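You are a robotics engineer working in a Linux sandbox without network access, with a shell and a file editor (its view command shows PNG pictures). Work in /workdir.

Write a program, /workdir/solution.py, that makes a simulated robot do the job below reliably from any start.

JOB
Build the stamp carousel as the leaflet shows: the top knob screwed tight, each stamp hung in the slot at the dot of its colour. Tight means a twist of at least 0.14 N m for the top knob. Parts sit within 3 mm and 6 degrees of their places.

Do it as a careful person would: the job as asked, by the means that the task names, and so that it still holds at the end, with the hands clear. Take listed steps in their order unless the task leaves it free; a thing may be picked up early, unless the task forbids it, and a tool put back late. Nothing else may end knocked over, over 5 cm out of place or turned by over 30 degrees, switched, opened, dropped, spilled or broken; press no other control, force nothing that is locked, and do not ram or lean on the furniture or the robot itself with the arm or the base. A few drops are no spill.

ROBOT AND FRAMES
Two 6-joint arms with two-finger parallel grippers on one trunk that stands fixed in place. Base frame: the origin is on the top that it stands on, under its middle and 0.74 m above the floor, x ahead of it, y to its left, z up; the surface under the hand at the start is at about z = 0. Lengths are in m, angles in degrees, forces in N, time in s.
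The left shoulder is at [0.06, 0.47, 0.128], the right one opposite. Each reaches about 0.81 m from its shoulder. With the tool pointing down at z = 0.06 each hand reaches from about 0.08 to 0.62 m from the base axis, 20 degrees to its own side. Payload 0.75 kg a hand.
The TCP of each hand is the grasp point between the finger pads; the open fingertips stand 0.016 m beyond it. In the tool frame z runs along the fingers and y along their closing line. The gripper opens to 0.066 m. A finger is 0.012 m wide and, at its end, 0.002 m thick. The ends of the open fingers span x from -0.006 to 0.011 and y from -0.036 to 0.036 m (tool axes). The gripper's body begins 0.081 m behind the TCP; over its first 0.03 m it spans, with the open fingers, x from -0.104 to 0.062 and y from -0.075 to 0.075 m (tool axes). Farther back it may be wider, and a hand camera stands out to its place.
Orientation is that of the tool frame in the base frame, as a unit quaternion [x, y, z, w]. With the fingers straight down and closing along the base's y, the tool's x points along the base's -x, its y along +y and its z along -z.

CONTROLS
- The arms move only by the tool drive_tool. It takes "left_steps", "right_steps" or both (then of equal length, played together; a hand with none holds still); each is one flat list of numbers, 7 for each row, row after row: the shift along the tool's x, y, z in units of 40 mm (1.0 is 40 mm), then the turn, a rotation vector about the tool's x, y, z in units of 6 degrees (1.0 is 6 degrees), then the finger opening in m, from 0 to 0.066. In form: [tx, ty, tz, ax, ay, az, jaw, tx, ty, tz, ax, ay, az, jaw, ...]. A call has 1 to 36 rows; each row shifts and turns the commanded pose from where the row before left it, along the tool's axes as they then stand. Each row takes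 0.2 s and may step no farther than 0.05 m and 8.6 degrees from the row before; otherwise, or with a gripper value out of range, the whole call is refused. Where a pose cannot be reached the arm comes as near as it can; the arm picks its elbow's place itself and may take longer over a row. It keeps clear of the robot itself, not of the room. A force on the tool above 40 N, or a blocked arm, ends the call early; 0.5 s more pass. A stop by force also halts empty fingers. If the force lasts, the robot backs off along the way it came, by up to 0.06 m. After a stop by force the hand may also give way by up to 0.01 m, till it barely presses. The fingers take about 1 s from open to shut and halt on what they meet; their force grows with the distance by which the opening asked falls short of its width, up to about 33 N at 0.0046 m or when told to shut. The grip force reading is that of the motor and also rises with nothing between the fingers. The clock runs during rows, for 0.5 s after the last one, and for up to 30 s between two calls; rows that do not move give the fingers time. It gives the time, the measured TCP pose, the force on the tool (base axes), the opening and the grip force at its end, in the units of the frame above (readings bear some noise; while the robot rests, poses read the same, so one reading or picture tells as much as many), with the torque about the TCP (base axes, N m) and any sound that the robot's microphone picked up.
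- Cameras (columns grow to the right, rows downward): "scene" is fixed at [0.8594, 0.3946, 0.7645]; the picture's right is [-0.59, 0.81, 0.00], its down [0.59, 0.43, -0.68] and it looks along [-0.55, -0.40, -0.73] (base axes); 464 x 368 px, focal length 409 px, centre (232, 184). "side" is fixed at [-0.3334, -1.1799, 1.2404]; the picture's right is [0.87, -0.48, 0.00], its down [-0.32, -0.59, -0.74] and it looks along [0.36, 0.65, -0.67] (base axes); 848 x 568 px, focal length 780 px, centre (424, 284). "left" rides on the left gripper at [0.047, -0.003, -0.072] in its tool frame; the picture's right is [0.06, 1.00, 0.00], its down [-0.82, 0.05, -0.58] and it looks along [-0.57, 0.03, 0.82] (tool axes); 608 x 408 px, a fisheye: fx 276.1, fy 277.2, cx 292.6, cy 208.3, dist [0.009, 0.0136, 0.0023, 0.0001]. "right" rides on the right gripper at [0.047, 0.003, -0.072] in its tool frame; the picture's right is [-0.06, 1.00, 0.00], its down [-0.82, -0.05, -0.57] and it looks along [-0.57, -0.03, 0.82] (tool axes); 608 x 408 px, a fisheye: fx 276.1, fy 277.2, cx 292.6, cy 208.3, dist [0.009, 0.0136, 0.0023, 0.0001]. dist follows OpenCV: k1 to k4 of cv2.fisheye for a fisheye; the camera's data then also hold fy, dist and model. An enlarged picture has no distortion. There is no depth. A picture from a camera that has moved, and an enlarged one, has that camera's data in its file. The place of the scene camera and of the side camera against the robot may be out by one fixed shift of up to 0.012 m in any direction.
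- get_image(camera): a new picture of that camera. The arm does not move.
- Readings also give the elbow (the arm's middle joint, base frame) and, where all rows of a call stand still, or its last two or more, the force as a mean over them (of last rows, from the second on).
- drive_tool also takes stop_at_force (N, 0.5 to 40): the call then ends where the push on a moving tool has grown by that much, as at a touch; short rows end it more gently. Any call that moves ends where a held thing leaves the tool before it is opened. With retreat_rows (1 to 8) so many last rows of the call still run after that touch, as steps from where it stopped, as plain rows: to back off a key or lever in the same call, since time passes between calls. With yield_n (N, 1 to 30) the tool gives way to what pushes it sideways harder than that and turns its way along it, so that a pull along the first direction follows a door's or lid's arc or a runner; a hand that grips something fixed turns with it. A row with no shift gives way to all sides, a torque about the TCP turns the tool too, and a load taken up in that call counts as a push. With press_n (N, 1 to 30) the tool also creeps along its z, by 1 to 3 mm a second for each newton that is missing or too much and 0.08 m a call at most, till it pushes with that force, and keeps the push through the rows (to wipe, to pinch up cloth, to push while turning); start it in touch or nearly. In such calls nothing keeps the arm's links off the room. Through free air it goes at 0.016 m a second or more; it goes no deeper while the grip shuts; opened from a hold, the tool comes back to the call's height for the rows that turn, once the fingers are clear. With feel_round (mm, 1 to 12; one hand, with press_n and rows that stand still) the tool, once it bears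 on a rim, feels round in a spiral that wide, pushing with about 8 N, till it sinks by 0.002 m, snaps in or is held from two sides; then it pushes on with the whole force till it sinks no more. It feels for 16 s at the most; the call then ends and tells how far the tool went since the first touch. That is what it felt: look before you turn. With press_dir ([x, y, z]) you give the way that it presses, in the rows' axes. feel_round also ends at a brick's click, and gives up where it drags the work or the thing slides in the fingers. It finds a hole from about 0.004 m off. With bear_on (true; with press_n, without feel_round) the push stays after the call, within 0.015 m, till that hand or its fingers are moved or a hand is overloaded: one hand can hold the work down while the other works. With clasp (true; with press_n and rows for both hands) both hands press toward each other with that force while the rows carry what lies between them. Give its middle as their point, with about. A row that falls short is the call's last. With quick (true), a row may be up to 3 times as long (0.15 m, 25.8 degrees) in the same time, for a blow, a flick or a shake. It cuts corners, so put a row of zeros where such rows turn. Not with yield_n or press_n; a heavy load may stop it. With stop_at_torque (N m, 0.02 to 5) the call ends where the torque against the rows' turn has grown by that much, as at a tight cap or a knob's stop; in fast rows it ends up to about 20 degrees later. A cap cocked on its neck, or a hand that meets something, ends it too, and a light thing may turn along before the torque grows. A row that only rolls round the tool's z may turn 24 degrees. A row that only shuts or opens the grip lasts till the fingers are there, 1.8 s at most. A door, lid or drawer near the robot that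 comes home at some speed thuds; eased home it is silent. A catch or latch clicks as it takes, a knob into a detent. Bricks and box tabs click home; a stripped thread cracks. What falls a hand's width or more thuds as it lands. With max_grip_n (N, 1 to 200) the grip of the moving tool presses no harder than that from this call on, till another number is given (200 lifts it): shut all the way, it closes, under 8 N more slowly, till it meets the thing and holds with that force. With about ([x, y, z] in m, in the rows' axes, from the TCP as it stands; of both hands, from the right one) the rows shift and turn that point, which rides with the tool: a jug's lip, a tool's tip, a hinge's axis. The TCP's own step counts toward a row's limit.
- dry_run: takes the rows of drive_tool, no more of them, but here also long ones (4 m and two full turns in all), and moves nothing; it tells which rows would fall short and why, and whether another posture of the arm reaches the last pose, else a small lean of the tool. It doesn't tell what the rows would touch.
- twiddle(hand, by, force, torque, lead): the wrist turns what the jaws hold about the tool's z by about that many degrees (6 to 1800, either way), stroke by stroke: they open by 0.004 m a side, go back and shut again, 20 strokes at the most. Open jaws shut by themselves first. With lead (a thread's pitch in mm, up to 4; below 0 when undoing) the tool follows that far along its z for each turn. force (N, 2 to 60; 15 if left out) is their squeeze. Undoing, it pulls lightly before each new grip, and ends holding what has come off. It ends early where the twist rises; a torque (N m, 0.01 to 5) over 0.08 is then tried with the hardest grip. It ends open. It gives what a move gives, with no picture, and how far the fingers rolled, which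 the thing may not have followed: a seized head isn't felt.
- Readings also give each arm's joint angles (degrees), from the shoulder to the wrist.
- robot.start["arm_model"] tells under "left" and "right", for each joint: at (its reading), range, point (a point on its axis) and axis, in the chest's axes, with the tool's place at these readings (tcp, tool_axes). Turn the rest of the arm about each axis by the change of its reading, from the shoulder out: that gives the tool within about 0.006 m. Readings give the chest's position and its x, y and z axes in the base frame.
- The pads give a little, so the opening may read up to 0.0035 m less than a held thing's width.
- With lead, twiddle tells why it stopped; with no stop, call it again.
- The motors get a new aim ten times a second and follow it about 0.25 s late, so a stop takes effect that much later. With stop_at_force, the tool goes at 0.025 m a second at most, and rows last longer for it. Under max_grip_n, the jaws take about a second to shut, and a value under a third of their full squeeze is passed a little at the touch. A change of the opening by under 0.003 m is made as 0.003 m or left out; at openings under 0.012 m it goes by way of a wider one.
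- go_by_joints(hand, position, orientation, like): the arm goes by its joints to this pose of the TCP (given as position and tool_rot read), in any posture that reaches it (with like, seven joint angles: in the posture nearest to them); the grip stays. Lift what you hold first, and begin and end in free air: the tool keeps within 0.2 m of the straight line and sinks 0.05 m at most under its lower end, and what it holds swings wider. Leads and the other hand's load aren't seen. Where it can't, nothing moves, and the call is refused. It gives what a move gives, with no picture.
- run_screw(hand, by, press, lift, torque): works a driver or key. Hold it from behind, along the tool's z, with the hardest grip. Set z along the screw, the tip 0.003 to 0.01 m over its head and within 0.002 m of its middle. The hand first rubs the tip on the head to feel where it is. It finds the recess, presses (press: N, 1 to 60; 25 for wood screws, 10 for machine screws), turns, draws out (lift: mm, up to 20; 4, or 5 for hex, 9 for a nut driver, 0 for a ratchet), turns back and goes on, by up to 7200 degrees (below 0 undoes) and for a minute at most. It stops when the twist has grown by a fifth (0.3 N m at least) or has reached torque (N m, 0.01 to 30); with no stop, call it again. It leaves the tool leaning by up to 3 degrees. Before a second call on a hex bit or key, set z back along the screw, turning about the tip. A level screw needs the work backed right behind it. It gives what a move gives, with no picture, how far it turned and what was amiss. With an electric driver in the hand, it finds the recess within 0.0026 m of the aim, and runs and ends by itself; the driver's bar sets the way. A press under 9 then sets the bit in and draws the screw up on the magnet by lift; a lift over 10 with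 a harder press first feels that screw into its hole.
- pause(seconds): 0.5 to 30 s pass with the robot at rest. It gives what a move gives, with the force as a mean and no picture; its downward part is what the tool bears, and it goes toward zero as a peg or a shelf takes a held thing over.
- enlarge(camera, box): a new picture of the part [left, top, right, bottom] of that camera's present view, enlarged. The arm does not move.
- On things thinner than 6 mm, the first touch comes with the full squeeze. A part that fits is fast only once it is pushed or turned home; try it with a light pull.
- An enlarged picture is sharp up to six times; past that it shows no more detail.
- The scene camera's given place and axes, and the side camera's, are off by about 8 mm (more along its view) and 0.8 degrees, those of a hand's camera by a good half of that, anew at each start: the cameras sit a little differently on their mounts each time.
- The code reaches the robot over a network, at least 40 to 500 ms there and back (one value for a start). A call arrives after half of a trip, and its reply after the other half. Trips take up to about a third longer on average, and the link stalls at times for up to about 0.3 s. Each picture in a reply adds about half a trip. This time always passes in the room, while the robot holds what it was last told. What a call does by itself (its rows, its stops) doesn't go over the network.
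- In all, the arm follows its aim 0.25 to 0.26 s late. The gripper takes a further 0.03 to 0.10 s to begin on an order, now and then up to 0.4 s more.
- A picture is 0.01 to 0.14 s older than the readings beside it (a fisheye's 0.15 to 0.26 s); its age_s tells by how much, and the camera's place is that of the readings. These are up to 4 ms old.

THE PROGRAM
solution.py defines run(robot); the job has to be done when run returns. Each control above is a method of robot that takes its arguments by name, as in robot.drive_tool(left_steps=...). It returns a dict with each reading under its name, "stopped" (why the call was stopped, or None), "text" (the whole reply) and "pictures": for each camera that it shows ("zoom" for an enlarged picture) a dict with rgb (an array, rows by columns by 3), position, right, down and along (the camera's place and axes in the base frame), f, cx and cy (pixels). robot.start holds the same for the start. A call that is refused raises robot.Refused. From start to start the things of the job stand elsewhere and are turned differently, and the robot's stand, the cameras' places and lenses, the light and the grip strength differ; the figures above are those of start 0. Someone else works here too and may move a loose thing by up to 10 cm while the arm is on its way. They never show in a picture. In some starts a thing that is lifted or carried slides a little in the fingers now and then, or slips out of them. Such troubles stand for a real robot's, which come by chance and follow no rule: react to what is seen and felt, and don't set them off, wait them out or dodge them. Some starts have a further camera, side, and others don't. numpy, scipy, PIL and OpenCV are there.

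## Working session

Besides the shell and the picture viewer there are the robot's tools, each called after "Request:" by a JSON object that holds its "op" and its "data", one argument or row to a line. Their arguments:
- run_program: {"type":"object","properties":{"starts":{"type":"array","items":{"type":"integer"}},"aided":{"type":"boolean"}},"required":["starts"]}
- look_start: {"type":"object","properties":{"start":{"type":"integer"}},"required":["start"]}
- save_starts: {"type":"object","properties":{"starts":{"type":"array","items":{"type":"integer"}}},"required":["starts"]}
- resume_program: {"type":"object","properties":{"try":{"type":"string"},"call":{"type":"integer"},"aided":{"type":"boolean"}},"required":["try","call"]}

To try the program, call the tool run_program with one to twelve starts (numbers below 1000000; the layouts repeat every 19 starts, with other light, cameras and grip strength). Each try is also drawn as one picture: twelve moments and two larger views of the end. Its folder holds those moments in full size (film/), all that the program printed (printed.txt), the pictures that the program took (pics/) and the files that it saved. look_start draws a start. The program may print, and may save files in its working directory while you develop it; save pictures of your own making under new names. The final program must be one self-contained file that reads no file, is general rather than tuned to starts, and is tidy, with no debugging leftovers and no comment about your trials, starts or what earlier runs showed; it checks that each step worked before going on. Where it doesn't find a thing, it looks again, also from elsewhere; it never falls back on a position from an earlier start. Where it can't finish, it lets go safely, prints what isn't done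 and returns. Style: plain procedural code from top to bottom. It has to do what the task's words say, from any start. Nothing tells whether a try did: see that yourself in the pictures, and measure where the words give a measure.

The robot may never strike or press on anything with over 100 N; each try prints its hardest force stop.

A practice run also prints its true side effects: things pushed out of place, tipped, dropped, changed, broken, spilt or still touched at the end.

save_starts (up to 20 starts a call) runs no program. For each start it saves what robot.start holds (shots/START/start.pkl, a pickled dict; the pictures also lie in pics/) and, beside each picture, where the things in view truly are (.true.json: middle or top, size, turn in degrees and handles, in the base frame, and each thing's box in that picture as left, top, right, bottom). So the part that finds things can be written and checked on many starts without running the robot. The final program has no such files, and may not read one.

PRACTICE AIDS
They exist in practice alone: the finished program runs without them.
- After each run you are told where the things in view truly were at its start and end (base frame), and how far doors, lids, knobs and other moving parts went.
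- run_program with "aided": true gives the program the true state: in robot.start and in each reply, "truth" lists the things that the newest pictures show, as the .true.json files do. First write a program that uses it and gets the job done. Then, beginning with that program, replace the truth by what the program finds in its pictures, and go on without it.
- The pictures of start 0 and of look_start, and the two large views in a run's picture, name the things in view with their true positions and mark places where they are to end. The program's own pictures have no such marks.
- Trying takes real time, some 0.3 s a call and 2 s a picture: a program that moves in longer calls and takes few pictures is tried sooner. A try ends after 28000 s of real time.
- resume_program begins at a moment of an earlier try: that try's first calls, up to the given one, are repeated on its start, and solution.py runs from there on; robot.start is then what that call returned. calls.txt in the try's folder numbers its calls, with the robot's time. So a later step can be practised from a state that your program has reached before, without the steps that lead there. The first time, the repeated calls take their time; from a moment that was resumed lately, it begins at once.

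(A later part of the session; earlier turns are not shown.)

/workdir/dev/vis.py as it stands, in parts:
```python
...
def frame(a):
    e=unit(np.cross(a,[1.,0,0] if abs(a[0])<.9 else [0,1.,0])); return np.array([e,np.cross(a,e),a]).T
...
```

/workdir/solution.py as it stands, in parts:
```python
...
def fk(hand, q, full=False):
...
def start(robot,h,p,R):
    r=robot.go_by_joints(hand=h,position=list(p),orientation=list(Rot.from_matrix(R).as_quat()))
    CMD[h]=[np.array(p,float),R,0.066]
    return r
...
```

```bash
cd /workdir && cat solution.py | tail -60 && cat t4.py && cat t6.py && cat t11.py && ls shots/0 shots/0/pics && cat mont.py
```

```text
    return np.array(r[hand+'_position']), Rot.from_quat(r[hand+'_tool_rot']).as_matrix()
import pickle
DOWN = Rot.from_quat([0,1,0,0]).as_matrix()
def orient(yaw=0, pitch=0, roll=0):
    return rz(np.radians(yaw)) @ DOWN @ ry(np.radians(pitch)) @ rx(np.radians(roll))
class A: pass
def rows_to(p0,R0,p1,R1,jaw,step=0.03,ang=7.5):
    rv=Rot.from_matrix(R0.T@R1).as_rotvec()
    n=max(1,int(np.ceil(max(np.linalg.norm(p1-p0)/step,np.degrees(np.linalg.norm(rv))/ang))))
    rows=[];R=R0
    for i in range(n):
        rows.append(list(R.T@(p1-p0)/n/0.04)+list(np.degrees(rv)/n/6)+[jaw])
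        R=R@Rot.from_rotvec(rv/n).as_matrix()
    return rows
CMD={}
LOG=[]
def start(robot,h,p,R):
    r=robot.go_by_joints(hand=h,position=list(p),orientation=list(Rot.from_matrix(R).as_quat()))
    CMD[h]=[np.array(p,float),R,0.066]
    return r
def move(robot,h,p,R=None,jaw=None,step=0.03,**kw):
    c=CMD[h]; p=np.array(p,float); R=c[1] if R is None else R; jaw=c[2] if jaw is None else jaw
    rows=rows_to(c[0],c[1],p,R,jaw,step)
    for i in range(0,len(rows),36):
        r=robot.drive_tool(**{h+'_steps':[float(x) for w in rows[i:i+36] for x in w]},**kw)
    CMD[h]=[p,R,jaw]
    if r['stopped']: print('stopped',r['stopped'])
    return r
def snap(robot,h,r,tag,box=None,cam=None):
    if box is None: pic=robot.get_image(camera=cam or h)['pictures'][cam or h]
    else: pic=robot.enlarge(camera=cam or h,box=box)['pictures']['zoom']
    LOG.append(dict(tag=tag,hand=h,r={k:v for k,v in r.items() if k!='pictures'},pic=pic,cmd=list(CMD[h])))
def save(): pickle.dump(LOG,open('log.pkl','wb'))
def run(robot):
    T=robot.start['truth']
    start(robot,'left',[0.3,0.3,0.3],DOWN)
    start(robot,'right',[0.3,-0.3,0.3],DOWN)
    seen=set()
    for t in T:
        n=t['name']+str(t['tilt'])
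        if n in seen or 'board' in n or 'leaf' in n: continue
        seen.add(n)
        c=np.array(t['centre']); h='left' if c[1]>0.1 else 'right'
        views=[(0,0,0.22),(0,25,0.2)]
        if 'foot' in n: views=[(60,0,.36)]
        for yaw,pt,dist in views:
            R=orient(yaw,pt) if pt==0 else orient(-45 if h=='left' else 45,pt)
            p=c-R@np.array([-.57,0,.82])*(dist-.086)
            move(robot,h,[*CMD[h][0][:2],0.26]); move(robot,h,[*p[:2],0.26],R)
            move(robot,h,p+[0,0,.01]); r=robot.pause(seconds=.5)
            w=150 if 'plate' in n or 'foot' in n else 58
            snap(robot,h,r,t,[293-w,208-w,293+w,208+w])
            if 'foot' in n:
                snap(robot,h,r,t,[243,240,343,340]);snap(robot,h,r,t,[230,90,356,216])
    for h in SIDE:
        move(robot,h,[*CMD[h][0][:2],0.26]); move(robot,h,[.15,.25*SIDE[h],0.26],orient(0,0)); move(robot,h,[.15,.25*SIDE[h],0.2],orient(0,25))
        for j in(0.066,0.03,0.0):
            move(robot,h,CMD[h][0],None,j); r=robot.pause(seconds=1)
            snap(robot,h,r,'fingers',[163,100,423,360]); snap(robot,h,r,'fingers')
    save()
import sys; sys.path.insert(0,'dev')
from kin import *
from vis import *
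import pickle,glob
from mont import mont
np.set_printoptions(precision=2,suppress=True,linewidth=160,floatmode='fixed',sign=' ')
Z=np.array([0,0,1.])
FOOT=np.array([(0,2),(60,2),(60,10.5),(58.5,12),(14,18),(4,18),(4,165.5),(3,166.5),(0,166.5)])/1e3
STAMP=np.array([(0,0),(13.5,0),(13.5,3),(15,3),(15,14),(14.4,15.4),(13,16),(4.5,16),(4.5,44),(10,44),(12,46),(12,60.4),(11.5,62.2),(10.2,63.5),(8.4,64),(0,64)])/1e3
def board(c,hx,hy,eye):
    X=[];T=[]
    for n,t,h,l in [((1,0),(0,1),hx,hy),((-1,0),(0,1),hx,hy),((0,1),(1,0),hy,hx),((0,-1),(1,0),hy,hx)]:
        n=np.r_[n,0.];t=np.r_[t,0.]; z=0.0005 if (eye-c-n*h)@n>0 else 0.0075
        s=np.arange(-l+.005,l-.004,.004); X.append(c+n*h+t*s[:,None]+Z*z);T.append(np.tile(t,(len(s),1)))
    return np.vstack(X),np.vstack(T)
def model(eye):
    X,T=board(np.array([.355,-.27,0]),.09,.15,eye); Xs=[X];Ts=[T]
    X,T,S=contour(FOOT,np.array([.365,.01,0]),Z,eye,.003); Xs.append(X[S]);Ts.append(T[S])
    for c in [(.4,-.2),(.32,-.142),(.32,-.2),(.4,-.142)]:
        X,T,S=contour(STAMP,np.r_[c,.008],Z,eye,.003); k=S&(X[:,2]>.05); Xs.append(X[k]);Ts.append(T[k])
    return np.vstack(Xs),np.vstack(Ts)
def fingermask(L):
    m=np.median(np.array([l['pic']['rgb'] for l in L]).max(3),0); s=np.percentile(np.array([l['pic']['rgb'] for l in L]).max(3),70,axis=0)
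    return cv2.dilate((s<60).astype(np.uint8),np.ones((7,7),np.uint8))
def upd(cam,x):
    c=dict(cam); c['p']=cam['p']+x[:3]; c['R']=Rot.from_rotvec(x[3:]).as_matrix()@cam['R']; return c
def fitcam(cam,mask,coarse=True):
    if coarse:
        X,T=model(cam['p']); b=cv2.GaussianBlur(cam['lab'],(0,0),2)*np.float32([.6,1.5,1.5])
        gx=cv2.Sobel(b,-1,1,0)*(1-mask)[...,None];gy=cv2.Sobel(b,-1,0,1)*(1-mask)[...,None]; best=(0,None)
        g=np.radians(np.arange(-7,7.1,.7)); D=np.stack(np.meshgrid(g,g),-1).reshape(-1,2)
        for ro in np.radians(np.arange(-6,6.1,1.5)):
            Rs=Rot.from_rotvec(np.c_[D,np.full(len(D),ro)]).as_matrix(); C=(X-cam['p'])@cam['R']
            uv=proj_c(cam,np.einsum('kij,ni->knj',Rs,C)); _,n=normals(cam,X,T)
            v=np.sqrt(np.linalg.norm(sample(gx,uv)*n[None,:,:1]+sample(gy,uv)*n[None,:,1:],axis=2))*((uv>0)&(uv<[607,407])).all(2)
            s=v.sum(1); k=s.argmax()
            if s[k]>best[0]: best=(s[k],cam['R']@Rs[k])
        cam=dict(cam,R=best[1])
    for reach in [10,8,6,5,4,3,2,2,2]:
        X,T=model(cam['p']); uv,n=normals(cam,X,T)
        ok=((uv>4)&(uv<[603,403])).all(1)&(sample(mask,uv[None])[0]==0); X,uv,n=X[ok],uv[ok],n[ok]
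        d,g=edges(cam,uv,n,reach,(.5,1.5,1.5)); J=np.stack([((proj(upd(cam,np.eye(6)[i]*1e-5),X)-uv)*n).sum(1)/1e-5 for i in range(6)],1)
        x=np.zeros(6)
        for it in range(6):
            r=d-J@x; w=np.minimum(g/3,1)/(1+(r/(reach*.2))**2); H=J.T@(J*w[:,None])+np.eye(6)*100; x=np.linalg.solve(H,J.T@(w*d))
        cam=upd(cam,x)
    r=d-J@x
    return cam,X,np.median(abs(r)),np.sqrt(np.diag(np.linalg.inv(H)))*.3
if __name__=='__main__':
  for d in sorted(glob.glob('runs/006*')):
    L=pickle.load(open(d+'/log.pkl','rb')); mask=fingermask(L); ims=[]; out=[]
    for i,l in enumerate(L):
        c0=mkcam(l['pic']); c,X,res,sd=fitcam(c0,mask)
        out.append(dict(r=l['r'],R0=c0['R'],p0=c0['p'],R=c['R'],p=c['p'],res=res,sd=sd,n=len(X)))
        if i in(0,13,25,40): ims.append(draw(c,[(X,(255,0,255))],1))
        if d.endswith('start3'): print(i,l['tag'],np.round(np.degrees(joints(l['r'],'right'))).astype(int),(c['p']-c0['p'])*1e3,np.degrees(Rot.from_matrix(c['R']@c0['R'].T).as_rotvec()),'%.2f %.1f'%(res,np.linalg.norm(sd[:3])*1e3))
    pickle.dump(out,open(d+'/fits.pkl','wb'))
  mont(ims,'pics/a.png',2)
import sys; sys.path.insert(0,'dev')
from vis import *
import pickle
from mont import mont
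np.set_printoptions(precision=2,suppress=True,linewidth=180)
Z=np.array([0,0,1.])
def arc(r,z,f,a0,a1,n=4): return [(r+f*np.cos(t),z+f*np.sin(t)) for t in np.radians(np.linspace(a0,a1,n))]
tube=lambda p:[(p['ri'],0),(p['r'],0),(p['r'],p['h']),(p['ri'],p['h'])]
M={'column':(tube,dict(ri=4.5,r=11,h=60),['h']),'bearing':(tube,dict(ri=4.2,r=14.5,h=10),[]),'collar':(tube,dict(ri=4.2,r=9,h=20),[]),
'dish':(lambda p:[(p['ri'],0),(p['r'],0),(p['r'],p['h']),(p['rw'],p['h']),(p['rw'],p['t']),(p['rh'],p['t']),(p['rh'],p['hh']),(p['ri'],p['hh'])],dict(ri=4.5,r=28,h=16,rw=24.5,t=3,rh=8,hh=20),['hh']),
'stamp':(lambda p:[(0,0),(p['rp'],0),(p['rp'],p['hp']),(p['r'],p['hp'])]+arc(p['r']-p['f1'],p['hb']-p['f1'],p['f1'],0,90,3)+[(p['rn'],p['hb']),(p['rn'],p['z1']),(p['rh'],p['z1'])]+arc(p['rh']-p['f2'],p['h']-p['f2'],p['f2'],0,90)+[(0,p['h'])],dict(rp=14,hp=2.5,r=15,f1=2,hb=16,rn=4.5,z1=44,rh=12,f2=4,h=64),['h','r']),
'knob':(lambda p:[(0,12),(p['ri'],12),(p['ri'],0),(p['rb'],0),(p['rb'],p['hb']),(p['r'],p['hb']),(p['r'],p['z1']),(p['rt'],p['h']),(0,p['h'])],dict(ri=4,rb=9,hb=7,r=15,z1=18,rt=12,h=22),['r','h','rt']),
'foot':(lambda p:[(0,0),(p['r'],0),(p['r'],p['h']-p['c']),(p['r']-p['c'],p['h']),(p['rr'],p['h']),(p['rr'],p['H']-p['ct']),(p['rr']-p['ct'],p['H']),(0,p['H'])],dict(r=60,h=13,c=1.5,rr=4,H=166.5,ct=1),['r','H','ct','c'])}
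def search(cam,X,T,span=150):
    b=cv2.GaussianBlur(cam['lab'],(0,0),2.5)*np.float32([1,1.5,1.5]); gx=cv2.Sobel(b,-1,1,0);gy=cv2.Sobel(b,-1,0,1)
    uv,n=normals(cam,X,T); g=np.arange(-span,span+1,3.); D=np.stack(np.meshgrid(g,g),-1).reshape(-1,2); U=uv[None]+D[:,None]
    v=np.sqrt(np.linalg.norm(sample(gx,U)*n[None,:,:1]+sample(gy,U)*n[None,:,1:],axis=2))*((U>0)&(U<607)).all(2)
    c=X.mean(0); u=proj(cam,c)+D[v.sum(1).argmax()]
    return cam['p']+ray(cam,u)*np.linalg.norm(c-cam['p'])-c
L=pickle.load(open('runs/007_start3/log.pkl','rb'))+pickle.load(open('runs/007_start10/log.pkl','rb'))
ims=[]
for name,(fn,p,fixed) in M.items():
    V=[]
    for k,l in enumerate(L):
        t=l['tag']
        if t=='fingers' or name not in t['name'] or k in(1,17,18,32): continue
        cam=mkcam(l['pic']); a=Z.copy()
        if t['tilt']==180: a=-Z
        if t['tilt']==94: a=Rot.from_euler('xz',[94,t['yaw']],degrees=True).apply(Z)
        c=np.array(t['centre'])-a*t['size'][2]/2
        X,T,S=contour(np.array(fn(p))/1e3,c,a,cam['p']); c=c+search(cam,X,T,210 if cam['f']>1000 else 60); V.append([cam,c,a,c.copy(),a.copy()])
    keys=[k for k in p if k not in fixed]
    for reach in[12,10,8,6,6,5,5,4,3,3,3,3]:
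        H=np.zeros((len(keys)+6*len(V),)*2); Js=[];ds=[];gs=[]
        for i,(cam,c,a,c0,a0) in enumerate(V):
            P=np.array(fn(p))/1e3; X,T,S=contour(P,c,a,cam['p'],.001); uv,n=normals(cam,X,T); ok=((uv>4)&(uv<603)).all(1); X,uv,n=X[ok],uv[ok],n[ok]
            d,g=edges(cam,uv,n,reach); z=(X-c)@a; rad=X-c-z[:,None]*a; r=np.linalg.norm(rad,axis=1); rad/=r[:,None]
            E=np.roll(P,-1,0)-P; Q=np.stack([r,z],1)[:,None]-P[None]; tt=np.clip((Q*E).sum(2)/(E*E).sum(1),0,1); seg=np.linalg.norm(Q-tt[...,None]*E,axis=2).argmin(1); tt=tt[np.arange(len(X)),seg]
            J=np.zeros((len(X),len(H))); f=lambda dX:((proj(cam,X+dX*1e-5)-uv)*n).sum(1)/1e-5
            for j,k in enumerate(keys):
                dP=np.array(fn({**p,k:p[k]+1}))-np.array(fn(p)); w=dP[seg]*(1-tt[:,None])+dP[(seg+1)%len(P)]*tt[:,None]; J[:,j]=f(rad*w[:,:1]+a*w[:,1:])/1e3
            for j in range(3): J[:,len(keys)+6*i+j]=f(np.eye(3)[j])/1e3; J[:,len(keys)+6*i+3+j]=f(np.cross(np.eye(3)[j],X-c))/57.3
            Js.append(J);ds.append(d);gs.append(g)
        J=np.vstack(Js);d=np.concatenate(ds);g=np.concatenate(gs); x=np.zeros(len(H)); pw=np.r_[np.full(len(keys),3.),np.tile([.3,.3,.3,1,1,1],len(V))]; x0=np.zeros(len(H))
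        for i,v in enumerate(V):
            x0[len(keys)+6*i:][:6]=np.r_[(v[3]-v[1])*1e3,np.degrees(np.cross(v[2],v[4]))]
        for it in range(6):
            w=np.minimum(g/2,1)/(1+((d-J@x)/(reach*.2))**2); x=np.linalg.solve(J.T@(J*w[:,None])+np.diag(pw),J.T@(w*d)+pw*x0)
        for j,k in enumerate(keys): p[k]+=x[j]
        for i,v in enumerate(V):
            y=x[len(keys)+6*i:][:6]; v[1]=v[1]+y[:3]/1e3; v[2]=Rot.from_rotvec(np.radians(y[3:])).apply(v[2])
    print(name,{k:round(float(v),2) for k,v in p.items()},'range',np.array([(np.linalg.norm(v[1]-v[0]['p'])-np.linalg.norm(v[3]-v[0]['p']))*1e3 for v in V]))
    for cam,c,a,_,_ in (V[:1]+V[2:3] if name in('stamp','knob') else V[1:2] if name=='foot' else V[:1]):
        X=contour(np.array(fn(p))/1e3,c,a,cam['p'],.0015)[0]; im=draw(cam,[(X,(255,0,255))],1); u=np.clip(proj(cam,X).mean(0).astype(int),210,398); ims.append(im[u[1]-210:u[1]+210,u[0]-210:u[0]+210])
mont(ims,'pics/a.png',3)
import sys; sys.path.insert(0,'dev')
from kin import *
from vis import *
import pickle
from mont import mont
np.set_printoptions(precision=2,suppress=True,linewidth=180)
L=[l for d in('3','10') for l in pickle.load(open(f'runs/007_start{d}/log.pkl','rb')) if l['tag']=='fingers' and l['pic']['f']>400]
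C=[]
for l in L:
    c=mkcam(l['pic']); p,R=pose(l['r'],l['hand']); c['p']=R.T@(c['p']-p); c['R']=R.T@c['R']; c['w']=l['r'][l['hand']+'_gripper_width']; C.append(c)
for k in range(4):
    p=np.mean([c['p'] for c in C[3*k:3*k+3]],0); R=Rot.from_matrix([c['R'] for c in C[3*k:3*k+3]]).mean().as_matrix(); print(p*1e3,R.T.round(4).tolist())
    for c in C[3*k:3*k+3]: c['p']=p;c['R']=R
def mv(c,x):
    Q=Rot.from_rotvec(np.radians(x[3:])).as_matrix(); return dict(c,p=Q@c['p']+x[:3]/1e3,R=Q@c['R'])
def pts(P,w):
    O,A,B,F,U=np.array([[P[0],P[1],16],[P[2],0,16],[P[3],P[4],16],[P[5],P[6],-15],[P[7],P[8],-15]])/1e3
    X=[];T=[]
    for s in(-1,1):
        for a,b,t0,t1,n in [(A,B,.2,.8,12),(B,F,.05,1,24),(O,U,.05,1,24),(O,A,.45,.55,4)]:
            t=np.linspace(t0,t1,n)[:,None]; X.append((a+(b-a)*t+[0,w/2,0])*[1,s,1]); T.append(np.tile(unit(b-a)*[1,s,1],(n,1)))
    return np.vstack(X),np.vstack(T)
x=np.r_[8.5,1.5,8.5,-1.5,0,-20,6,14,13,np.tile([3.1,.5,1.8,0,0,0],4)]; x0=x.copy()
for reach in[40,30,20,12,8,5,3,2,2]:
    obs=[]
    for i,c in enumerate(C):
        if c['w']<.01: continue
        cc=mv(c,x[9+6*(i//3):][:6]); X,T=pts(x[:9],c['w']); uv,n=normals(cc,X,T); d,g=edges(cc,uv,n,reach); ok=((uv>4)&(uv<603)).all(1)&(g>4); obs.append((i,uv+n*d[:,None],n,ok))
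    def res(x): return np.concatenate([(((proj(mv(C[i],x[9+6*(i//3):][:6]),pts(x[:9],C[i]['w'])[0])-uv)*n).sum(1))[ok] for i,uv,n,ok in obs])
    pw=np.r_[np.full(9,.01),np.tile([.05,.05,.05,3,3,3],4)]; x0[9:]=0; x0[15:18]=[3.1,.5,1.8]; x0[18:20]=[.32,-.09]; pw[15:20]=100
    for it in range(4):
        r=res(x); J=np.stack([(res(x+np.eye(33)[i]*1e-3)-r)/1e-3 for i in range(33)],1); w=1/(1+(r/(reach*.25))**2); x-=np.linalg.solve(J.T@(J*w[:,None])+np.diag(pw),J.T@(w*r)+pw*(x-x0))
print(x[:9]); print(x[9:].reshape(4,6)); print(np.percentile(abs(res(x)),[50,90,99]))
mont([draw(mv(C[i],x[9+6*(i//3):][:6]),[(pts(x[:9],C[i]['w'])[0],(255,0,255))],1) for i in(0,10)],'pics/a.png',2,500)
shots/0:
pics
start.pkl

shots/0/pics:
000_left.json
000_left.png
000_left.true.json
000_right.json
000_right.png
000_right.true.json
000_scene.json
000_scene.png
000_scene.true.json
000_side.json
000_side.png
000_side.true.json
import sys
from PIL import Image
def mont(files,out,cols=2,w=None):
    ims=[Image.open(f).convert('RGB') if isinstance(f,str) else Image.fromarray(f) for f in files]
    if w: ims=[i.resize((w,int(i.height*w/i.width)),Image.LANCZOS) for i in ims]
    cw=max(i.width for i in ims); ch=max(i.height for i in ims)
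    W=Image.new('RGB',(cw*min(cols,len(ims)),ch*((len(ims)+cols-1)//cols)))
    for k,i in enumerate(ims): W.paste(i,((k%cols)*cw,(k//cols)*ch))
    W.save(out)
if __name__=='__main__':
    mont(sys.argv[4:],sys.argv[1],int(sys.argv[2]),int(sys.argv[3]))
```

View /workdir/start0/pics/000_side.png

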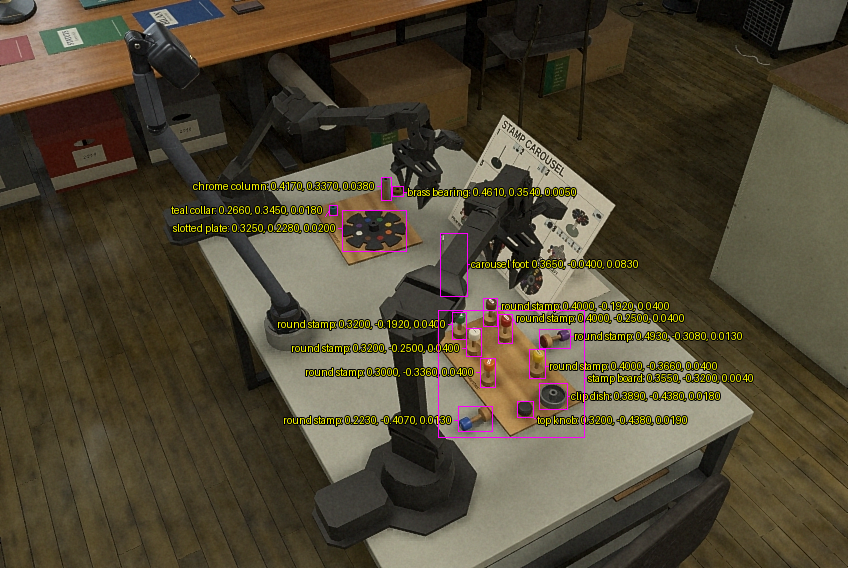

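```bash
cd /workdir && python3 -c "
import json,glob
for s in range(19):
    seen={}
    for f in sorted(glob.glob(f'shots/{s}/pics/*.true.json')):
        d=json.load(open(f))
        d=d if isinstance(d,list) else d.get('things',d)
        for t in d: seen[t['name']+str(t['centre'])]=t
    print(s,'; '.join(f\"{t['name'].split()[-1][:4] if 'stamp' not in t['name'] or 'board' in t['name'] else 'S'} {t['centre'][0]*1e3:.0f},{t['centre'][1]*1e3:.0f}\"+(f\" T{t['tilt']:.0f}/{t['yaw']:.0f}\" if t['tilt']>1 else '')+(f\" y{t['yaw']:.0f}\" if 'board' in t['name'] or 'leaf' in t['name'] else '') for t in sorted(seen.values(),key=lambda t:t['name'])))
print(list(seen.values())[0])
"; cat t5.py
```

```text
0 bear 461,354; foot 365,-40; colu 417,337; dish 389,-438; S 400,-250; S 300,-336; S 400,-366; S 320,-192; S 223,-407 T94/-67; S 493,-308 T94/87; S 320,-250; S 400,-192; plat 325,228; boar 355,-320 y-90; coll 266,345; knob 320,-438
1 bear 226,316; foot 265,10; colu 286,317; dish 329,-390; leaf 474,-52 y-91; S 300,-200; S 220,-258; S 393,-317 T94/93; S 220,-142; S 212,-326; S 340,-256; S 220,-200; S 300,-142; plat 233,203; coll 166,315; knob 264,-386
2 bear 374,396 T28/-66; foot 365,10; colu 452,353 T90/99; dish 448,-399 T18/-139; S 400,-200; S 320,-258; S 428,-316; S 320,-142; S 320,-316; S 438,-250; S 320,-200; S 400,-142; plat 343,228; boar 355,-270 y-90; coll 261,330; knob 325,-372
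3 bear 352,355; foot 365,10; boar 348,275 y-93; colu 418,372; dish 400,-388; S 400,-200; S 320,-258; S 371,-312; S 320,-142; S 320,-316; S 504,-270 T94/92; S 320,-200; S 400,-142; plat 353,242; coll 292,358; knob 339,-377
4 bear 353,329; foot 365,10; boar 349,249 y-93; colu 400,351; dish 449,-383 T18/-173; S 400,-200; S 273,-247; S 400,-316; S 320,-142; S 228,-396; S 400,-258; S 320,-200; S 400,-142; plat 353,216; coll 293,333; knob 374,-401
5 bear 461,343 T26/151; foot 365,10; colu 404,335; dish 400,-388; S 400,-200; S 320,-258; S 338,-306; S 320,-142; S 270,-310; S 433,-269; S 320,-200; S 400,-142; plat 339,225; boar 355,-270 y-90; coll 294,348; knob 320,-388
6 bear 401,278 T21/79; foot 315,-40; colu 339,304; dish 407,-349 T13/-179; S 350,-250; S 219,-296; S 312,-394; S 270,-192; S 252,-370; S 442,-305 T94/-115; S 270,-250; S 350,-192; plat 289,156; boar 305,-320 y-90; coll 192,347 T90/12; knob 444,-452 T180/-127
7 bear 320,358 T18/-89; foot 265,-40; colu 299,303; dish 300,-438; leaf 486,-154 y-95; S 300,-250; S 220,-308; S 323,-379; S 220,-192; S 120,-345 T94/66; S 332,-310; S 220,-250; S 300,-192; plat 240,192; coll 179,308; knob 220,-438
8 bear 370,361 T25/8; foot 315,-40; colu 364,311; dish 353,-447; leaf 555,-40 y-90; S 350,-250; S 270,-308; S 449,-361 T94/82; S 270,-192; S 270,-366; S 327,-348; S 270,-250; S 350,-192; plat 260,218; coll 219,360; knob 288,-440
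9 bear 395,355; foot 315,-40; colu 344,311; dish 332,-474 T18/106; leaf 555,-9 y-92; S 350,-250; S 270,-308; S 315,-356; S 270,-192; S 248,-381; S 394,-308; S 270,-250; S 350,-192; plat 310,175; coll 234,282; knob 270,-438
10 bear 294,396; foot 315,60; colu 371,400; dish 370,-343; S 350,-150; S 252,-207; S 365,-271; S 270,-92; S 232,-276; S 350,-208; S 270,-150; S 350,-92; plat 271,286; boar 305,-220 y-90; coll 236,412; knob 294,-419 T180/109
11 bear 341,325; foot 365,10; colu 394,404 T90/177; dish 400,-388; S 400,-200; S 320,-258; S 505,-277 T94/-89; S 320,-142; S 305,-325; S 400,-258; S 320,-200; S 400,-142; plat 353,213; boar 355,-270 y-90; coll 281,322; knob 320,-388
12 bear 355,273 T20/157; foot 265,-40; colu 301,268; dish 284,-481 T13/53; leaf 505,-40 y-90; S 300,-250; S 220,-308; S 300,-366; S 220,-192; S 202,-378; S 300,-308; S 220,-250; S 300,-192; plat 213,178; coll 187,306; knob 220,-438
13 bear 305,360 T18/-22; foot 265,-40; colu 280,308; dish 332,-438; S 300,-250; S 170,-313; S 300,-366; S 220,-192; S 189,-400; S 394,-353 T94/-66; S 220,-250; S 300,-192; plat 208,205; boar 255,-320 y-90; coll 195,359; knob 253,-436
14 bear 386,310 T29/-93; foot 365,-90; boar 344,169 y-77; colu 385,260; dish 439,-412; S 400,-300; S 313,-398; S 373,-431; S 320,-242; S 275,-465; S 392,-351; S 320,-300; S 400,-242; plat 357,138; coll 268,233; knob 337,-483
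15 bear 334,351; foot 365,10; colu 410,385; dish 441,-352; S 400,-200; S 283,-249; S 375,-316; S 320,-142; S 295,-314; S 400,-258; S 320,-200; S 400,-142; plat 333,238; boar 355,-270 y-90; coll 274,355; knob 330,-411
16 bear 358,382; foot 315,10; colu 342,342; dish 332,-343; leaf 555,10 y-90; S 350,-200; S 231,-258; S 452,-293 T94/115; S 270,-142; S 270,-316; S 350,-258; S 270,-200; S 350,-142; plat 256,251; coll 228,379; knob 312,-417
17 bear 244,320; foot 265,-40; colu 300,299; dish 336,-477 T15/50; leaf 504,-23 y-88; S 300,-250; S 220,-308; S 393,-383 T94/112; S 220,-192; S 181,-367; S 280,-342; S 220,-250; S 300,-192; plat 209,212; coll 188,341; knob 240,-445
18 bear 422,381 T21/-129; foot 365,10; colu 380,344; dish 393,-432 T13/-124; S 400,-200; S 295,-279; S 428,-332; S 320,-142; S 203,-383; S 385,-256; S 320,-200; S 400,-142; plat 346,223; boar 355,-270 y-90; coll 261,323; knob 320,-388
{'name': 'carousel foot', 'centre': [0.365, 0.01, 0.083], 'size': [0.12, 0.12, 0.166], 'yaw': -90.0, 'tilt': 0, 'foot_top_z': [0.0, 0.167], 'box': [421, 272, 451, 309]}
import sys; sys.path.insert(0,'dev')
from kin import *
import pickle,glob
from scipy.optimize import least_squares
np.set_printoptions(precision=2,suppress=True,linewidth=180,floatmode='fixed',sign=' ')
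h='right'
def levers(h,q):
    p,R,P,A=fk(h,q,True); el=P[2];wr=P[4]
    com=[(P[0]+el)/2,(el+wr)/2,(wr+p)/2]; m=[.8,.7,.9]
    t=np.zeros(6)
    for j,first in enumerate([0,0,1,1,2,2]):
        for k in range(first,3): t[j]+=np.cross(com[k]-P[j],[0,0,-9.81*m[k]])@A[j]
    return t
if __name__=="__main__":
 for d in sorted(glob.glob('runs/006*')):
    F=pickle.load(open(d+'/fits.pkl','rb'))
    Q=[]
    for f in F:
        q=joints(f['r'],h); p,R=pose(f['r'],h); Q.append(q)
    Rm=Rot.from_matrix([fk(h,q)[1].T@f['R0'] for q,f in zip(Q,F)]).mean().as_matrix(); pm=np.mean([fk(h,q)[1].T@(f['p0']-fk(h,q)[0]) for q,f in zip(Q,F)],0)
    for i,f in enumerate(F):
        R=f['R0']@Rm.T; Q[i]=ik(h,f['p0']-R@pm,R,Q[i])
    for mode in ['off','off+flex','off+flex+base']:
        def res(x):
            out=[]
            for q,f in zip(Q,F):
                dq=np.radians(x[:6])
                if 'flex' in mode: dq=dq+np.radians(np.r_[0,x[12:16],0])*levers(h,q)
                p,R=fk(h,q+dq); pc=p+R@(pm+x[6:9]/1e3); Rc=R@Rot.from_rotvec(np.radians(x[9:12])).as_matrix()@Rm
                if 'base' in mode: pc=pc+x[16:19]/1e3
                out.append(np.r_[(pc-f['p'])*1e3,np.degrees(Rot.from_matrix(Rc@f['R'].T).as_rotvec())*5])
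            return np.r_[np.ravel(out),x*1e-2]
        s=least_squares(res,np.zeros(19),loss='soft_l1',f_scale=.5); r=s.fun[:-19].reshape(-1,6)
        print(d,mode,s.x,'\n   mad',np.median(abs(r),0)*1.48/[1,1,1,5,5,5])
```

```bash
mkdir -p /workdir/src /workdir/probe && cd /workdir && cat > src/a_base.py <<'EOF'
"""Builds the stamp carousel. Lengths are in m, angles in rad, poses are 4 x 4 matrices."""
import cv2
import numpy as np
from scipy.optimize import least_squares, linear_sum_assignment
from scipy.spatial.transform import Rotation

MM, DEG = 1e-3, np.pi / 180
EX, EY, EZ = np.eye(3)
SIDE = {'left': 1.0, 'right': -1.0}


class Trouble(Exception):
    """A step did not work."""


# ---------------------------------------------------------------- poses

def unit(v):
    return v / (np.linalg.norm(v, axis=-1, keepdims=True) + 1e-12)


def pose(position=(0, 0, 0), rotation=np.eye(3)):
    result = np.eye(4)
    result[:3, :3], result[:3, 3] = rotation, position
    return result


def turn(rotvec):
    return pose(rotation=cv2.Rodrigues(np.asarray(rotvec, float))[0])


def inverse(frame):
    return pose(-frame[:3, 3] @ frame[:3, :3], frame[:3, :3].T)


def apply(frame, points):
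    return points @ frame[:3, :3].T + frame[:3, 3]


def nudge(frame, step):
    """The frame shifted by step[:3] and turned about its origin by step[3:], in the outer axes."""
    return pose(frame[:3, 3] + step[:3], turn(step[3:])[:3, :3] @ frame[:3, :3])


def difference(start, end):
    """The step that nudges start to end."""
    return np.r_[end[:3, 3] - start[:3, 3], Rotation.from_matrix(end[:3, :3] @ start[:3, :3].T).as_rotvec()]


def pointing_down(position, yaw, pitch=0.0):
    """A tool pose with the fingers down and the camera facing along yaw; pitch makes it look steeper."""
    return pose(position) @ turn(EZ * yaw) @ turn(EY * (np.pi + pitch))


EOF
cat > src/b_arm.py <<'EOF'
# ---------------------------------------------------------------- arms

UPPER_ARM, FOREARM, WRIST_TO_TCP = np.array([0.0595, 0.0, 0.3]), 0.3, 0.1998
JOINT_LOW = np.array([-170, -98, 10, -110, 10, -170]) * DEG
JOINT_HIGH = np.array([170, 66, 168, 110, 122, 170]) * DEG
OPEN = 0.066
ARMS = {}


def shoulder(hand):
    return np.array([0.06, 0.47 * SIDE[hand], 0.128])


def links(hand, q):
    """Frames of the upper arm, the forearm and the tool of an ideal arm."""
    s = SIDE[hand]
    upper = pose(shoulder(hand)) @ turn(-s * q[0] * EZ) @ turn(q[1] * EY)
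    fore = upper @ pose(UPPER_ARM) @ turn((q[2] - np.pi / 2) * EY)
    wrist = fore @ pose(FOREARM * EX) @ turn(-s * q[3] * EX) @ turn(q[4] * EY) @ turn(-s * q[5] * EX)
    return upper, fore, wrist @ pose(WRIST_TO_TCP * EX) @ turn(np.pi / 2 * EY)


def ideal_joints(hand, tool):
    """Joint angles of an ideal arm for a tool pose, or None if it is too far away."""
    s = SIDE[hand]
    x, y, z = tool[:3, 3] - WRIST_TO_TCP * tool[:3, 2] - shoulder(hand)
    reach, upper = np.sqrt(x * x + y * y + z * z), np.linalg.norm(UPPER_ARM)
    if not 0.05 < reach < upper + FOREARM:
        return None
    at_shoulder = np.arccos((upper ** 2 + reach ** 2 - FOREARM ** 2) / (2 * upper * reach))
    at_elbow = np.arccos((upper ** 2 + FOREARM ** 2 - reach ** 2) / (2 * upper * FOREARM))
    crook, heading = np.arctan2(UPPER_ARM[0], UPPER_ARM[2]), np.arctan2(y, x)
    lift = np.arctan2(np.hypot(x, y), z) - at_shoulder - crook
    bend = np.pi - at_elbow + crook
    m = (turn((np.pi / 2 - lift - bend) * EY) @ turn(-heading * EZ) @ tool @ turn(-np.pi / 2 * EY))
    return np.array([-s * heading, lift, bend, -s * np.arctan2(m[1, 0], -m[2, 0]),
                     np.arccos(np.clip(m[0, 0], -1, 1)), -s * np.arctan2(m[0, 1], m[0, 2])])


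def stand(errors):
    return nudge(np.eye(4), errors[6:12])


def true_tool(hand, q, errors=None):
    """Where the tool is at these readings; errors are six joint offsets and the stand's misplacement."""
    errors = ARMS[hand]['errors'] if errors is None else errors
    return stand(errors) @ links(hand, q + errors[:6])[2]


def joints_for(hand, tool):
    """The readings at which the tool truly has this pose, or None if it is out of reach."""
    errors = ARMS[hand]['errors']
    q = ideal_joints(hand, inverse(stand(errors)) @ tool)
    if q is None or np.any(q - errors[:6] < JOINT_LOW) or np.any(q - errors[:6] > JOINT_HIGH):
        return None
    return q - errors[:6]


def tool_now(hand):
    return true_tool(hand, ARMS[hand]['q'])


def read_tool(reply, hand):
    return pose(reply[hand + '_position'], Rotation.from_quat(reply[hand + '_tool_rot']).as_matrix())


def take_readings(reply, hand):
    """Notes the joint angles (from the tool's pose, which is read more finely) and the opening."""
    coarse = np.delete(reply[hand + '_joint angles'], 2) * DEG
    fine = ideal_joints(hand, read_tool(reply, hand))
    agree = fine is not None and np.abs(fine - coarse).max() < 0.3 * DEG
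    ARMS[hand].update(q=fine if agree else coarse, width=reply[hand + '_gripper_width'])


def send(robot, hand, aims, **options):
    """Drives the commanded pose through the aims, a row each."""
    arm, rows = ARMS[hand], []
    for aim in aims:
        step = difference(np.eye(4), inverse(arm['aim']) @ aim)
        parts = int(max(np.linalg.norm(step[:3]) / 0.045, np.linalg.norm(step[3:]) / (8 * DEG))) + 1
        for k in range(1, parts + 1):
            row = difference(np.eye(4), inverse(nudge(np.eye(4), step * (k - 1) / parts))
                             @ nudge(np.eye(4), step * k / parts))
            rows.append([*(row[:3] / 0.04), *(row[3:] / (6 * DEG)), arm['jaw']])
        arm['aim'] = aim
    for first in range(0, len(rows), 36):
        reply = robot.drive_tool(**{hand + '_steps': np.ravel(rows[first:first + 36]).tolist()}, **options)
        take_readings(reply, hand)
        if reply['stopped']:
            break
    return reply


def follow(robot, hand, path, learn=True):
    """Runs through joint angles. Each joint is led by the lag it last showed when turning that way."""
    arm, aims = ARMS[hand], []
    before, each = arm['q'], np.arange(6)
    moved = np.zeros(6, bool)
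    for q in path:
        turning = np.abs(q - before) > 0.025 * DEG
        arm['rising'] = np.where(turning, q > before, arm['rising']).astype(int)
        moved |= turning
        before = np.where(turning, q, before)
        arm['order'] = np.where(turning, q - arm['lag'][arm['rising'], each], arm['order'])
        aims.append(links(hand, arm['order'])[2])
    reply = send(robot, hand, aims + aims[-1:])
    if learn and not reply['stopped']:
        arm['lag'][arm['rising'][moved], each[moved]] = (arm['q'] - arm['order'])[moved]
    return reply


def eased(count):
    """Fractions of a way that start and end gently."""
    return (1 - np.cos(np.pi * np.arange(1, count + 1) / count)) / 2


def row_count(start, end, stride):
    step = difference(start, end)
    return 2 + int(1.5 * max(np.linalg.norm(step[:3]) / stride, np.linalg.norm(step[3:]) / (8 * DEG)))


def straight_path(hand, start, end, stride=0.03):
    """Joint angles along a straight line between two tool poses, or None if part of it is out of reach."""
    step = difference(start, end)
    path = [joints_for(hand, nudge(start, step * f)) for f in eased(row_count(start, end, stride))]
    if any(q is None for q in path) or np.abs(np.diff(path, axis=0)).max() > 60 * DEG:
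        return None
    return path


def swing_path(hand, q_start, q_end):
    count = max(row_count(true_tool(hand, q_start), true_tool(hand, q_end), 0.04),
                int(np.abs(q_end - q_start).max() / (7 * DEG)))
    return [q_start + f * (q_end - q_start) for f in eased(count)]


def synchronise(robot, hand):
    """Makes the commanded pose a known one, right where the arm is."""
    arm = ARMS[hand]
    arm['order'] = arm['q'] - arm['lag'].mean(0)
    arm['aim'] = links(hand, arm['order'])[2]
    take_readings(robot.go_by_joints(
        hand=hand, position=arm['aim'][:3, 3].tolist(),
        orientation=Rotation.from_matrix(arm['aim'][:3, :3]).as_quat().tolist(),
        like=np.insert(arm['order'] / DEG, 2, 0.0).tolist()), hand)


def set_up_arm(robot, hand):
    picture = robot.start['pictures'][hand]
    given = inverse(read_tool(robot.start, hand)) @ given_camera(picture)
    ARMS[hand] = dict(errors=np.zeros(12), given_mount=given, mount=given, jaw=OPEN, load=None,
                      aim=read_tool(robot.start, hand), rising=np.zeros(6, int),
                      lag=np.array([[0.2, 1.3, 1.1, 0.2, 0.25, 0.2], [-0.2, 0.3, 0.0, -0.2, -0.3, -0.2]]) * DEG)
    take_readings(robot.start, hand)


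def given_camera(picture):
    axes = np.column_stack([picture['right'], picture['down'], picture['along']])
    return pose(picture['position'], Rotation.from_matrix(axes).as_matrix())


EOF
cat > probe/survey.py <<'EOF'
import pickle, time
VIEWS = [(.17,.10,.31,-20,0),(.22,.20,.24,-55,-5),(.31,.24,.31,-90,0),(.33,.40,.31,-90,20),(.20,.34,.31,0,20),(.30,.22,.31,70,20)]
def run(robot):
    LOG=[]; t0=time.time()
    for h in SIDE:
        set_up_arm(robot,h)
        a=ARMS[h]; up=pose(EZ*max(0,.3-a['aim'][2,3]))@a['aim']
        send(robot,h,[up]); synchronise(robot,h)
        follow(robot,h,swing_path(h,a['q'],joints_for(h,pointing_down((.2,.36*SIDE[h],.31),0))))
    for h,s in SIDE.items():
        a=ARMS[h]
        for i,(x,y,z,yaw,pt) in enumerate(VIEWS):
            T=pointing_down((x,y*s,z),yaw*s*DEG,pt*DEG); q=joints_for(h,T)
            if q is None: print('unreachable',h,i); continue
            r=follow(robot,h,swing_path(h,a['q'],q))
            print(h,i,np.round(q/DEG),np.round((a['q']-q)/DEG,2),np.round(difference(T,tool_now(h))[:3]/MM,1),r['stopped'])
            p=robot.get_image(camera=h)
            LOG.append(dict(hand=h,i=i,kind='fish',q=a['q'],w=a['width'],pic=p['pictures'][h],truth=p.get('truth'),given=a['given_mount']))
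            if i==0:
                p=robot.enlarge(camera=h,box=[163,100,423,360])
                LOG.append(dict(hand=h,i=i,kind='fingers',q=a['q'],w=a['width'],pic=p['pictures']['zoom'],truth=p.get('truth'),given=a['given_mount']))
        follow(robot,h,swing_path(h,a['q'],joints_for(h,pointing_down((.2,.36*SIDE[h],.31),0))))
    print('real',time.time()-t0)
    pickle.dump(LOG,open('log.pkl','wb'))
EOF
cat src/a_base.py src/b_arm.py probe/survey.py > solution.py && python3 - <<'EOF'
import sys; sys.path.insert(0,'/workdir/dev'); sys.path.insert(0,'/workdir')
import solution as S, kin, numpy as np, pickle
rng=np.random.default_rng(0)
for h in S.SIDE:
    S.ARMS[h]=dict(errors=np.zeros(12))
    for k in range(200):
        q=rng.uniform(S.JOINT_LOW,S.JOINT_HIGH); q[1]=abs(q[1])*.5-.3; q[2]=.3+q[2]*.5
        T=S.links(h,q)[2]; p,R=kin.fk(h,q); assert np.allclose(T[:3,3],p) and np.allclose(T[:3,:3],R)
        q2=S.ideal_joints(h,T)
        if not np.allclose(q2,q,atol=1e-6): print(q,q2)
    s=S.SIDE[h]
    for x,y,z,yaw,pt in S.VIEWS:
        T=S.pointing_down((x,y*s,z),yaw*s*S.DEG,pt*S.DEG); print(np.round(S.ideal_joints(h,T)/S.DEG), S.joints_for(h,T) is not None)
print(S.pointing_down((0,0,0),0,.3).round(2))
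for s in range(19):
    d=pickle.load(open(f'/workdir/shots/{s}/start.pkl','rb')); print(s,d['left_position'],d['left_joint angles'],d['right_position'],d['right_joint angles'], list(d['pictures']))
EOF
```

```text
[ 73.   8.  64.  -0. 108.  53.] True
[ 60. -12. 101.  -0.  86.   5.] True
[ 43.  -2.  76.   0. 106. -47.] True
[ 27.  -9.  87. -19. 111. -68.] True
[ 32. -20.  97.  12. 120.  36.] True
[ 35.  -6.  83.  19.  97. 108.] True
[ 73.   8.  64.  -0. 108.  53.] True
[ 60. -12. 101.  -0.  86.   5.] True
[ 43.  -2.  76.   0. 106. -47.] True
[ 27.  -9.  87. -19. 111. -68.] True
[ 32. -20.  97.  12. 120.  36.] True
[ 35.  -6.  83.  19.  97. 108.] True
[[-0.96  0.   -0.3   0.  ]
 [ 0.    1.    0.    0.  ]
 [ 0.3   0.   -0.96  0.  ]
 [ 0.    0.    0.    1.  ]]
0 [0.3479, 0.0541, 0.2151] [55.3, 34.3, 0.0, 41.7, 0.1, 105.1, 55.0] [0.3307, -0.3106, 0.2819] [30.5, -7.4, 0.0, 88.1, 0.0, 100.0, 30.3] ['scene', 'right', 'left', 'side']
1 [0.2856, 0.0389, 0.2652] [62.4, 33.4, 0.0, 33.1, 0.0, 114.5, 62.0] [0.2987, -0.1888, 0.2983] [49.6, 4.1, 0.0, 71.3, 0.1, 105.3, 49.4] ['scene', 'right', 'left', 'side']
2 [0.3328, 0.1171, 0.2552] [52.3, 19.6, 0.0, 58.1, 0.0, 103.4, 52.0] [0.3352, -0.2492, 0.2778] [38.7, 0.0, 0.0, 80.6, 0.0, 100.2, 38.5] ['scene', 'right', 'left', 'side']
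3 [0.3376, 0.1017, 0.2158] [53.0, 21.6, 0.0, 62.6, 0.1, 96.8, 52.6] [0.3141, -0.1605, 0.2525] [50.6, 9.0, 0.0, 73.9, 0.1, 98.0, 50.2] ['scene', 'right', 'left', 'side']
4 [0.3345, 0.1098, 0.2162] [52.6, 19.6, 0.0, 65.5, 0.1, 95.7, 52.2] [0.3108, -0.1671, 0.2737] [50.3, 8.1, 0.0, 71.0, 0.1, 101.7, 50.0] ['scene', 'right', 'left', 'side']
5 [0.3392, 0.0941, 0.2158] [53.4, 23.4, 0.0, 59.7, -0.1, 97.8, 53.0] [0.3571, -0.2152, 0.2163] [40.6, 6.7, 0.0, 83.8, 0.0, 90.4, 40.3] ['scene', 'right', 'left', 'side']
6 [0.2878, 0.0128, 0.2151] [63.5, 36.2, 0.0, 38.4, 0.0, 106.4, 63.2] [0.3633, -0.3853, 0.2543] [15.6, -7.8, 0.0, 93.8, -0.1, 94.8, 15.5] ['scene', 'right', 'left', 'side']
7 [0.3508, 0.0296, 0.2152] [56.6, 45.9, 0.0, 20.3, 0.0, 114.8, 56.1] [0.3245, -0.3135, 0.3103] [30.6, -7.4, 0.0, 82.6, 0.1, 105.7, 30.4] ['scene', 'right', 'left', 'side']
8 [0.3499, 0.041, 0.2147] [56.0, 39.3, 0.0, 32.9, 0.0, 108.9, 55.6] [0.3611, -0.2933, 0.2496] [30.4, -1.3, 0.0, 87.5, 0.0, 94.7, 30.2] ['scene', 'right', 'left', 'side']
9 [0.3508, 0.0346, 0.2144] [56.2, 42.5, 0.0, 27.0, 0.0, 111.6, 56.0] [0.3061, -0.2857, 0.3435] [36.9, -5.4, 0.0, 73.7, -0.1, 112.4, 36.7] ['scene', 'right', 'left', 'side']
10 [0.3209, 0.1448, 0.2164] [51.2, 11.8, 0.0, 77.0, 0.0, 92.0, 50.9] [0.3204, -0.1464, 0.2163] [51.2, 11.5, 0.0, 77.4, -0.1, 91.9, 51.0] ['scene', 'right', 'left', 'side']
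11 [0.3469, 0.0598, 0.2153] [55.0, 32.3, 0.0, 45.1, 0.1, 103.4, 54.6] [0.3502, -0.2267, 0.2506] [40.0, 4.6, 0.0, 80.1, 0.0, 96.3, 39.7] ['scene', 'right', 'left', 'side']
12 [0.3507, 0.0308, 0.2148] [56.5, 44.7, 0.0, 22.7, 0.0, 113.6, 56.1] [0.309, -0.3523, 0.3399] [25.2, -11.8, 0.0, 81.2, 0.3, 111.3, 25.2] ['scene', 'right', 'left', 'side']
13 [0.2878, 0.0086, 0.2153] [63.6, 37.7, 0.0, 35.6, 0.2, 107.7, 63.4] [0.3641, -0.3319, 0.2167] [24.5, -4.1, 0.0, 97.0, 0.0, 88.1, 24.2] ['scene', 'right', 'left', 'side']
14 [0.2876, 0.0145, 0.2144] [63.4, 35.6, 0.0, 39.6, 0.0, 106.0, 63.1] [0.359, -0.4049, 0.3108] [12.4, -7.6, 0.0, 82.7, -0.2, 105.8, 12.3] ['scene', 'right', 'left', 'side']
15 [0.3403, 0.0896, 0.2158] [53.6, 24.4, 0.0, 58.2, 0.0, 98.4, 53.2] [0.3735, -0.1844, 0.2165] [42.4, 13.4, 0.0, 74.8, -0.1, 92.8, 42.0] ['scene', 'right', 'left', 'side']
16 [0.335, 0.1077, 0.2156] [52.8, 20.2, 0.0, 64.7, 0.0, 96.1, 52.4] [0.296, -0.1927, 0.2851] [49.6, 2.6, 0.0, 75.9, 0.1, 102.3, 49.3] ['scene', 'right', 'left', 'side']
17 [0.2879, 0.009, 0.2151] [63.7, 37.5, 0.0, 36.0, 0.1, 107.5, 63.3] [0.2899, -0.3016, 0.3049] [36.2, -11.9, 0.0, 88.3, 0.0, 104.5, 36.1] ['scene', 'right', 'left', 'side']
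18 [0.3414, 0.086, 0.2156] [53.7, 25.3, 0.0, 56.7, 0.2, 98.9, 53.4] [0.369, -0.1929, 0.2166] [41.9, 11.5, 0.0, 77.3, -0.1, 92.0, 41.6] ['scene', 'right', 'left', 'side']
```

```bash
cd /workdir && python3 - <<'EOF'
s=open('probe/survey.py').read()
s=s.replace("up=pose(EZ*max(0,.3-a['aim'][2,3]))@a['aim']","up=pose(EZ*max(0,.3-a['aim'][2,3])+.1*unit((shoulder(h)-a['aim'][:3,3])*[1,1,0]))@a['aim']")
s=s.replace("            print(h,i,","            if VERBOSE: print(h,i,").replace("VIEWS =","VERBOSE=True\nVIEWS =")
open('probe/survey.py','w').write(s)
EOF
cat src/a_base.py src/b_arm.py probe/survey.py > solution.py
```

```text
(no output)
```

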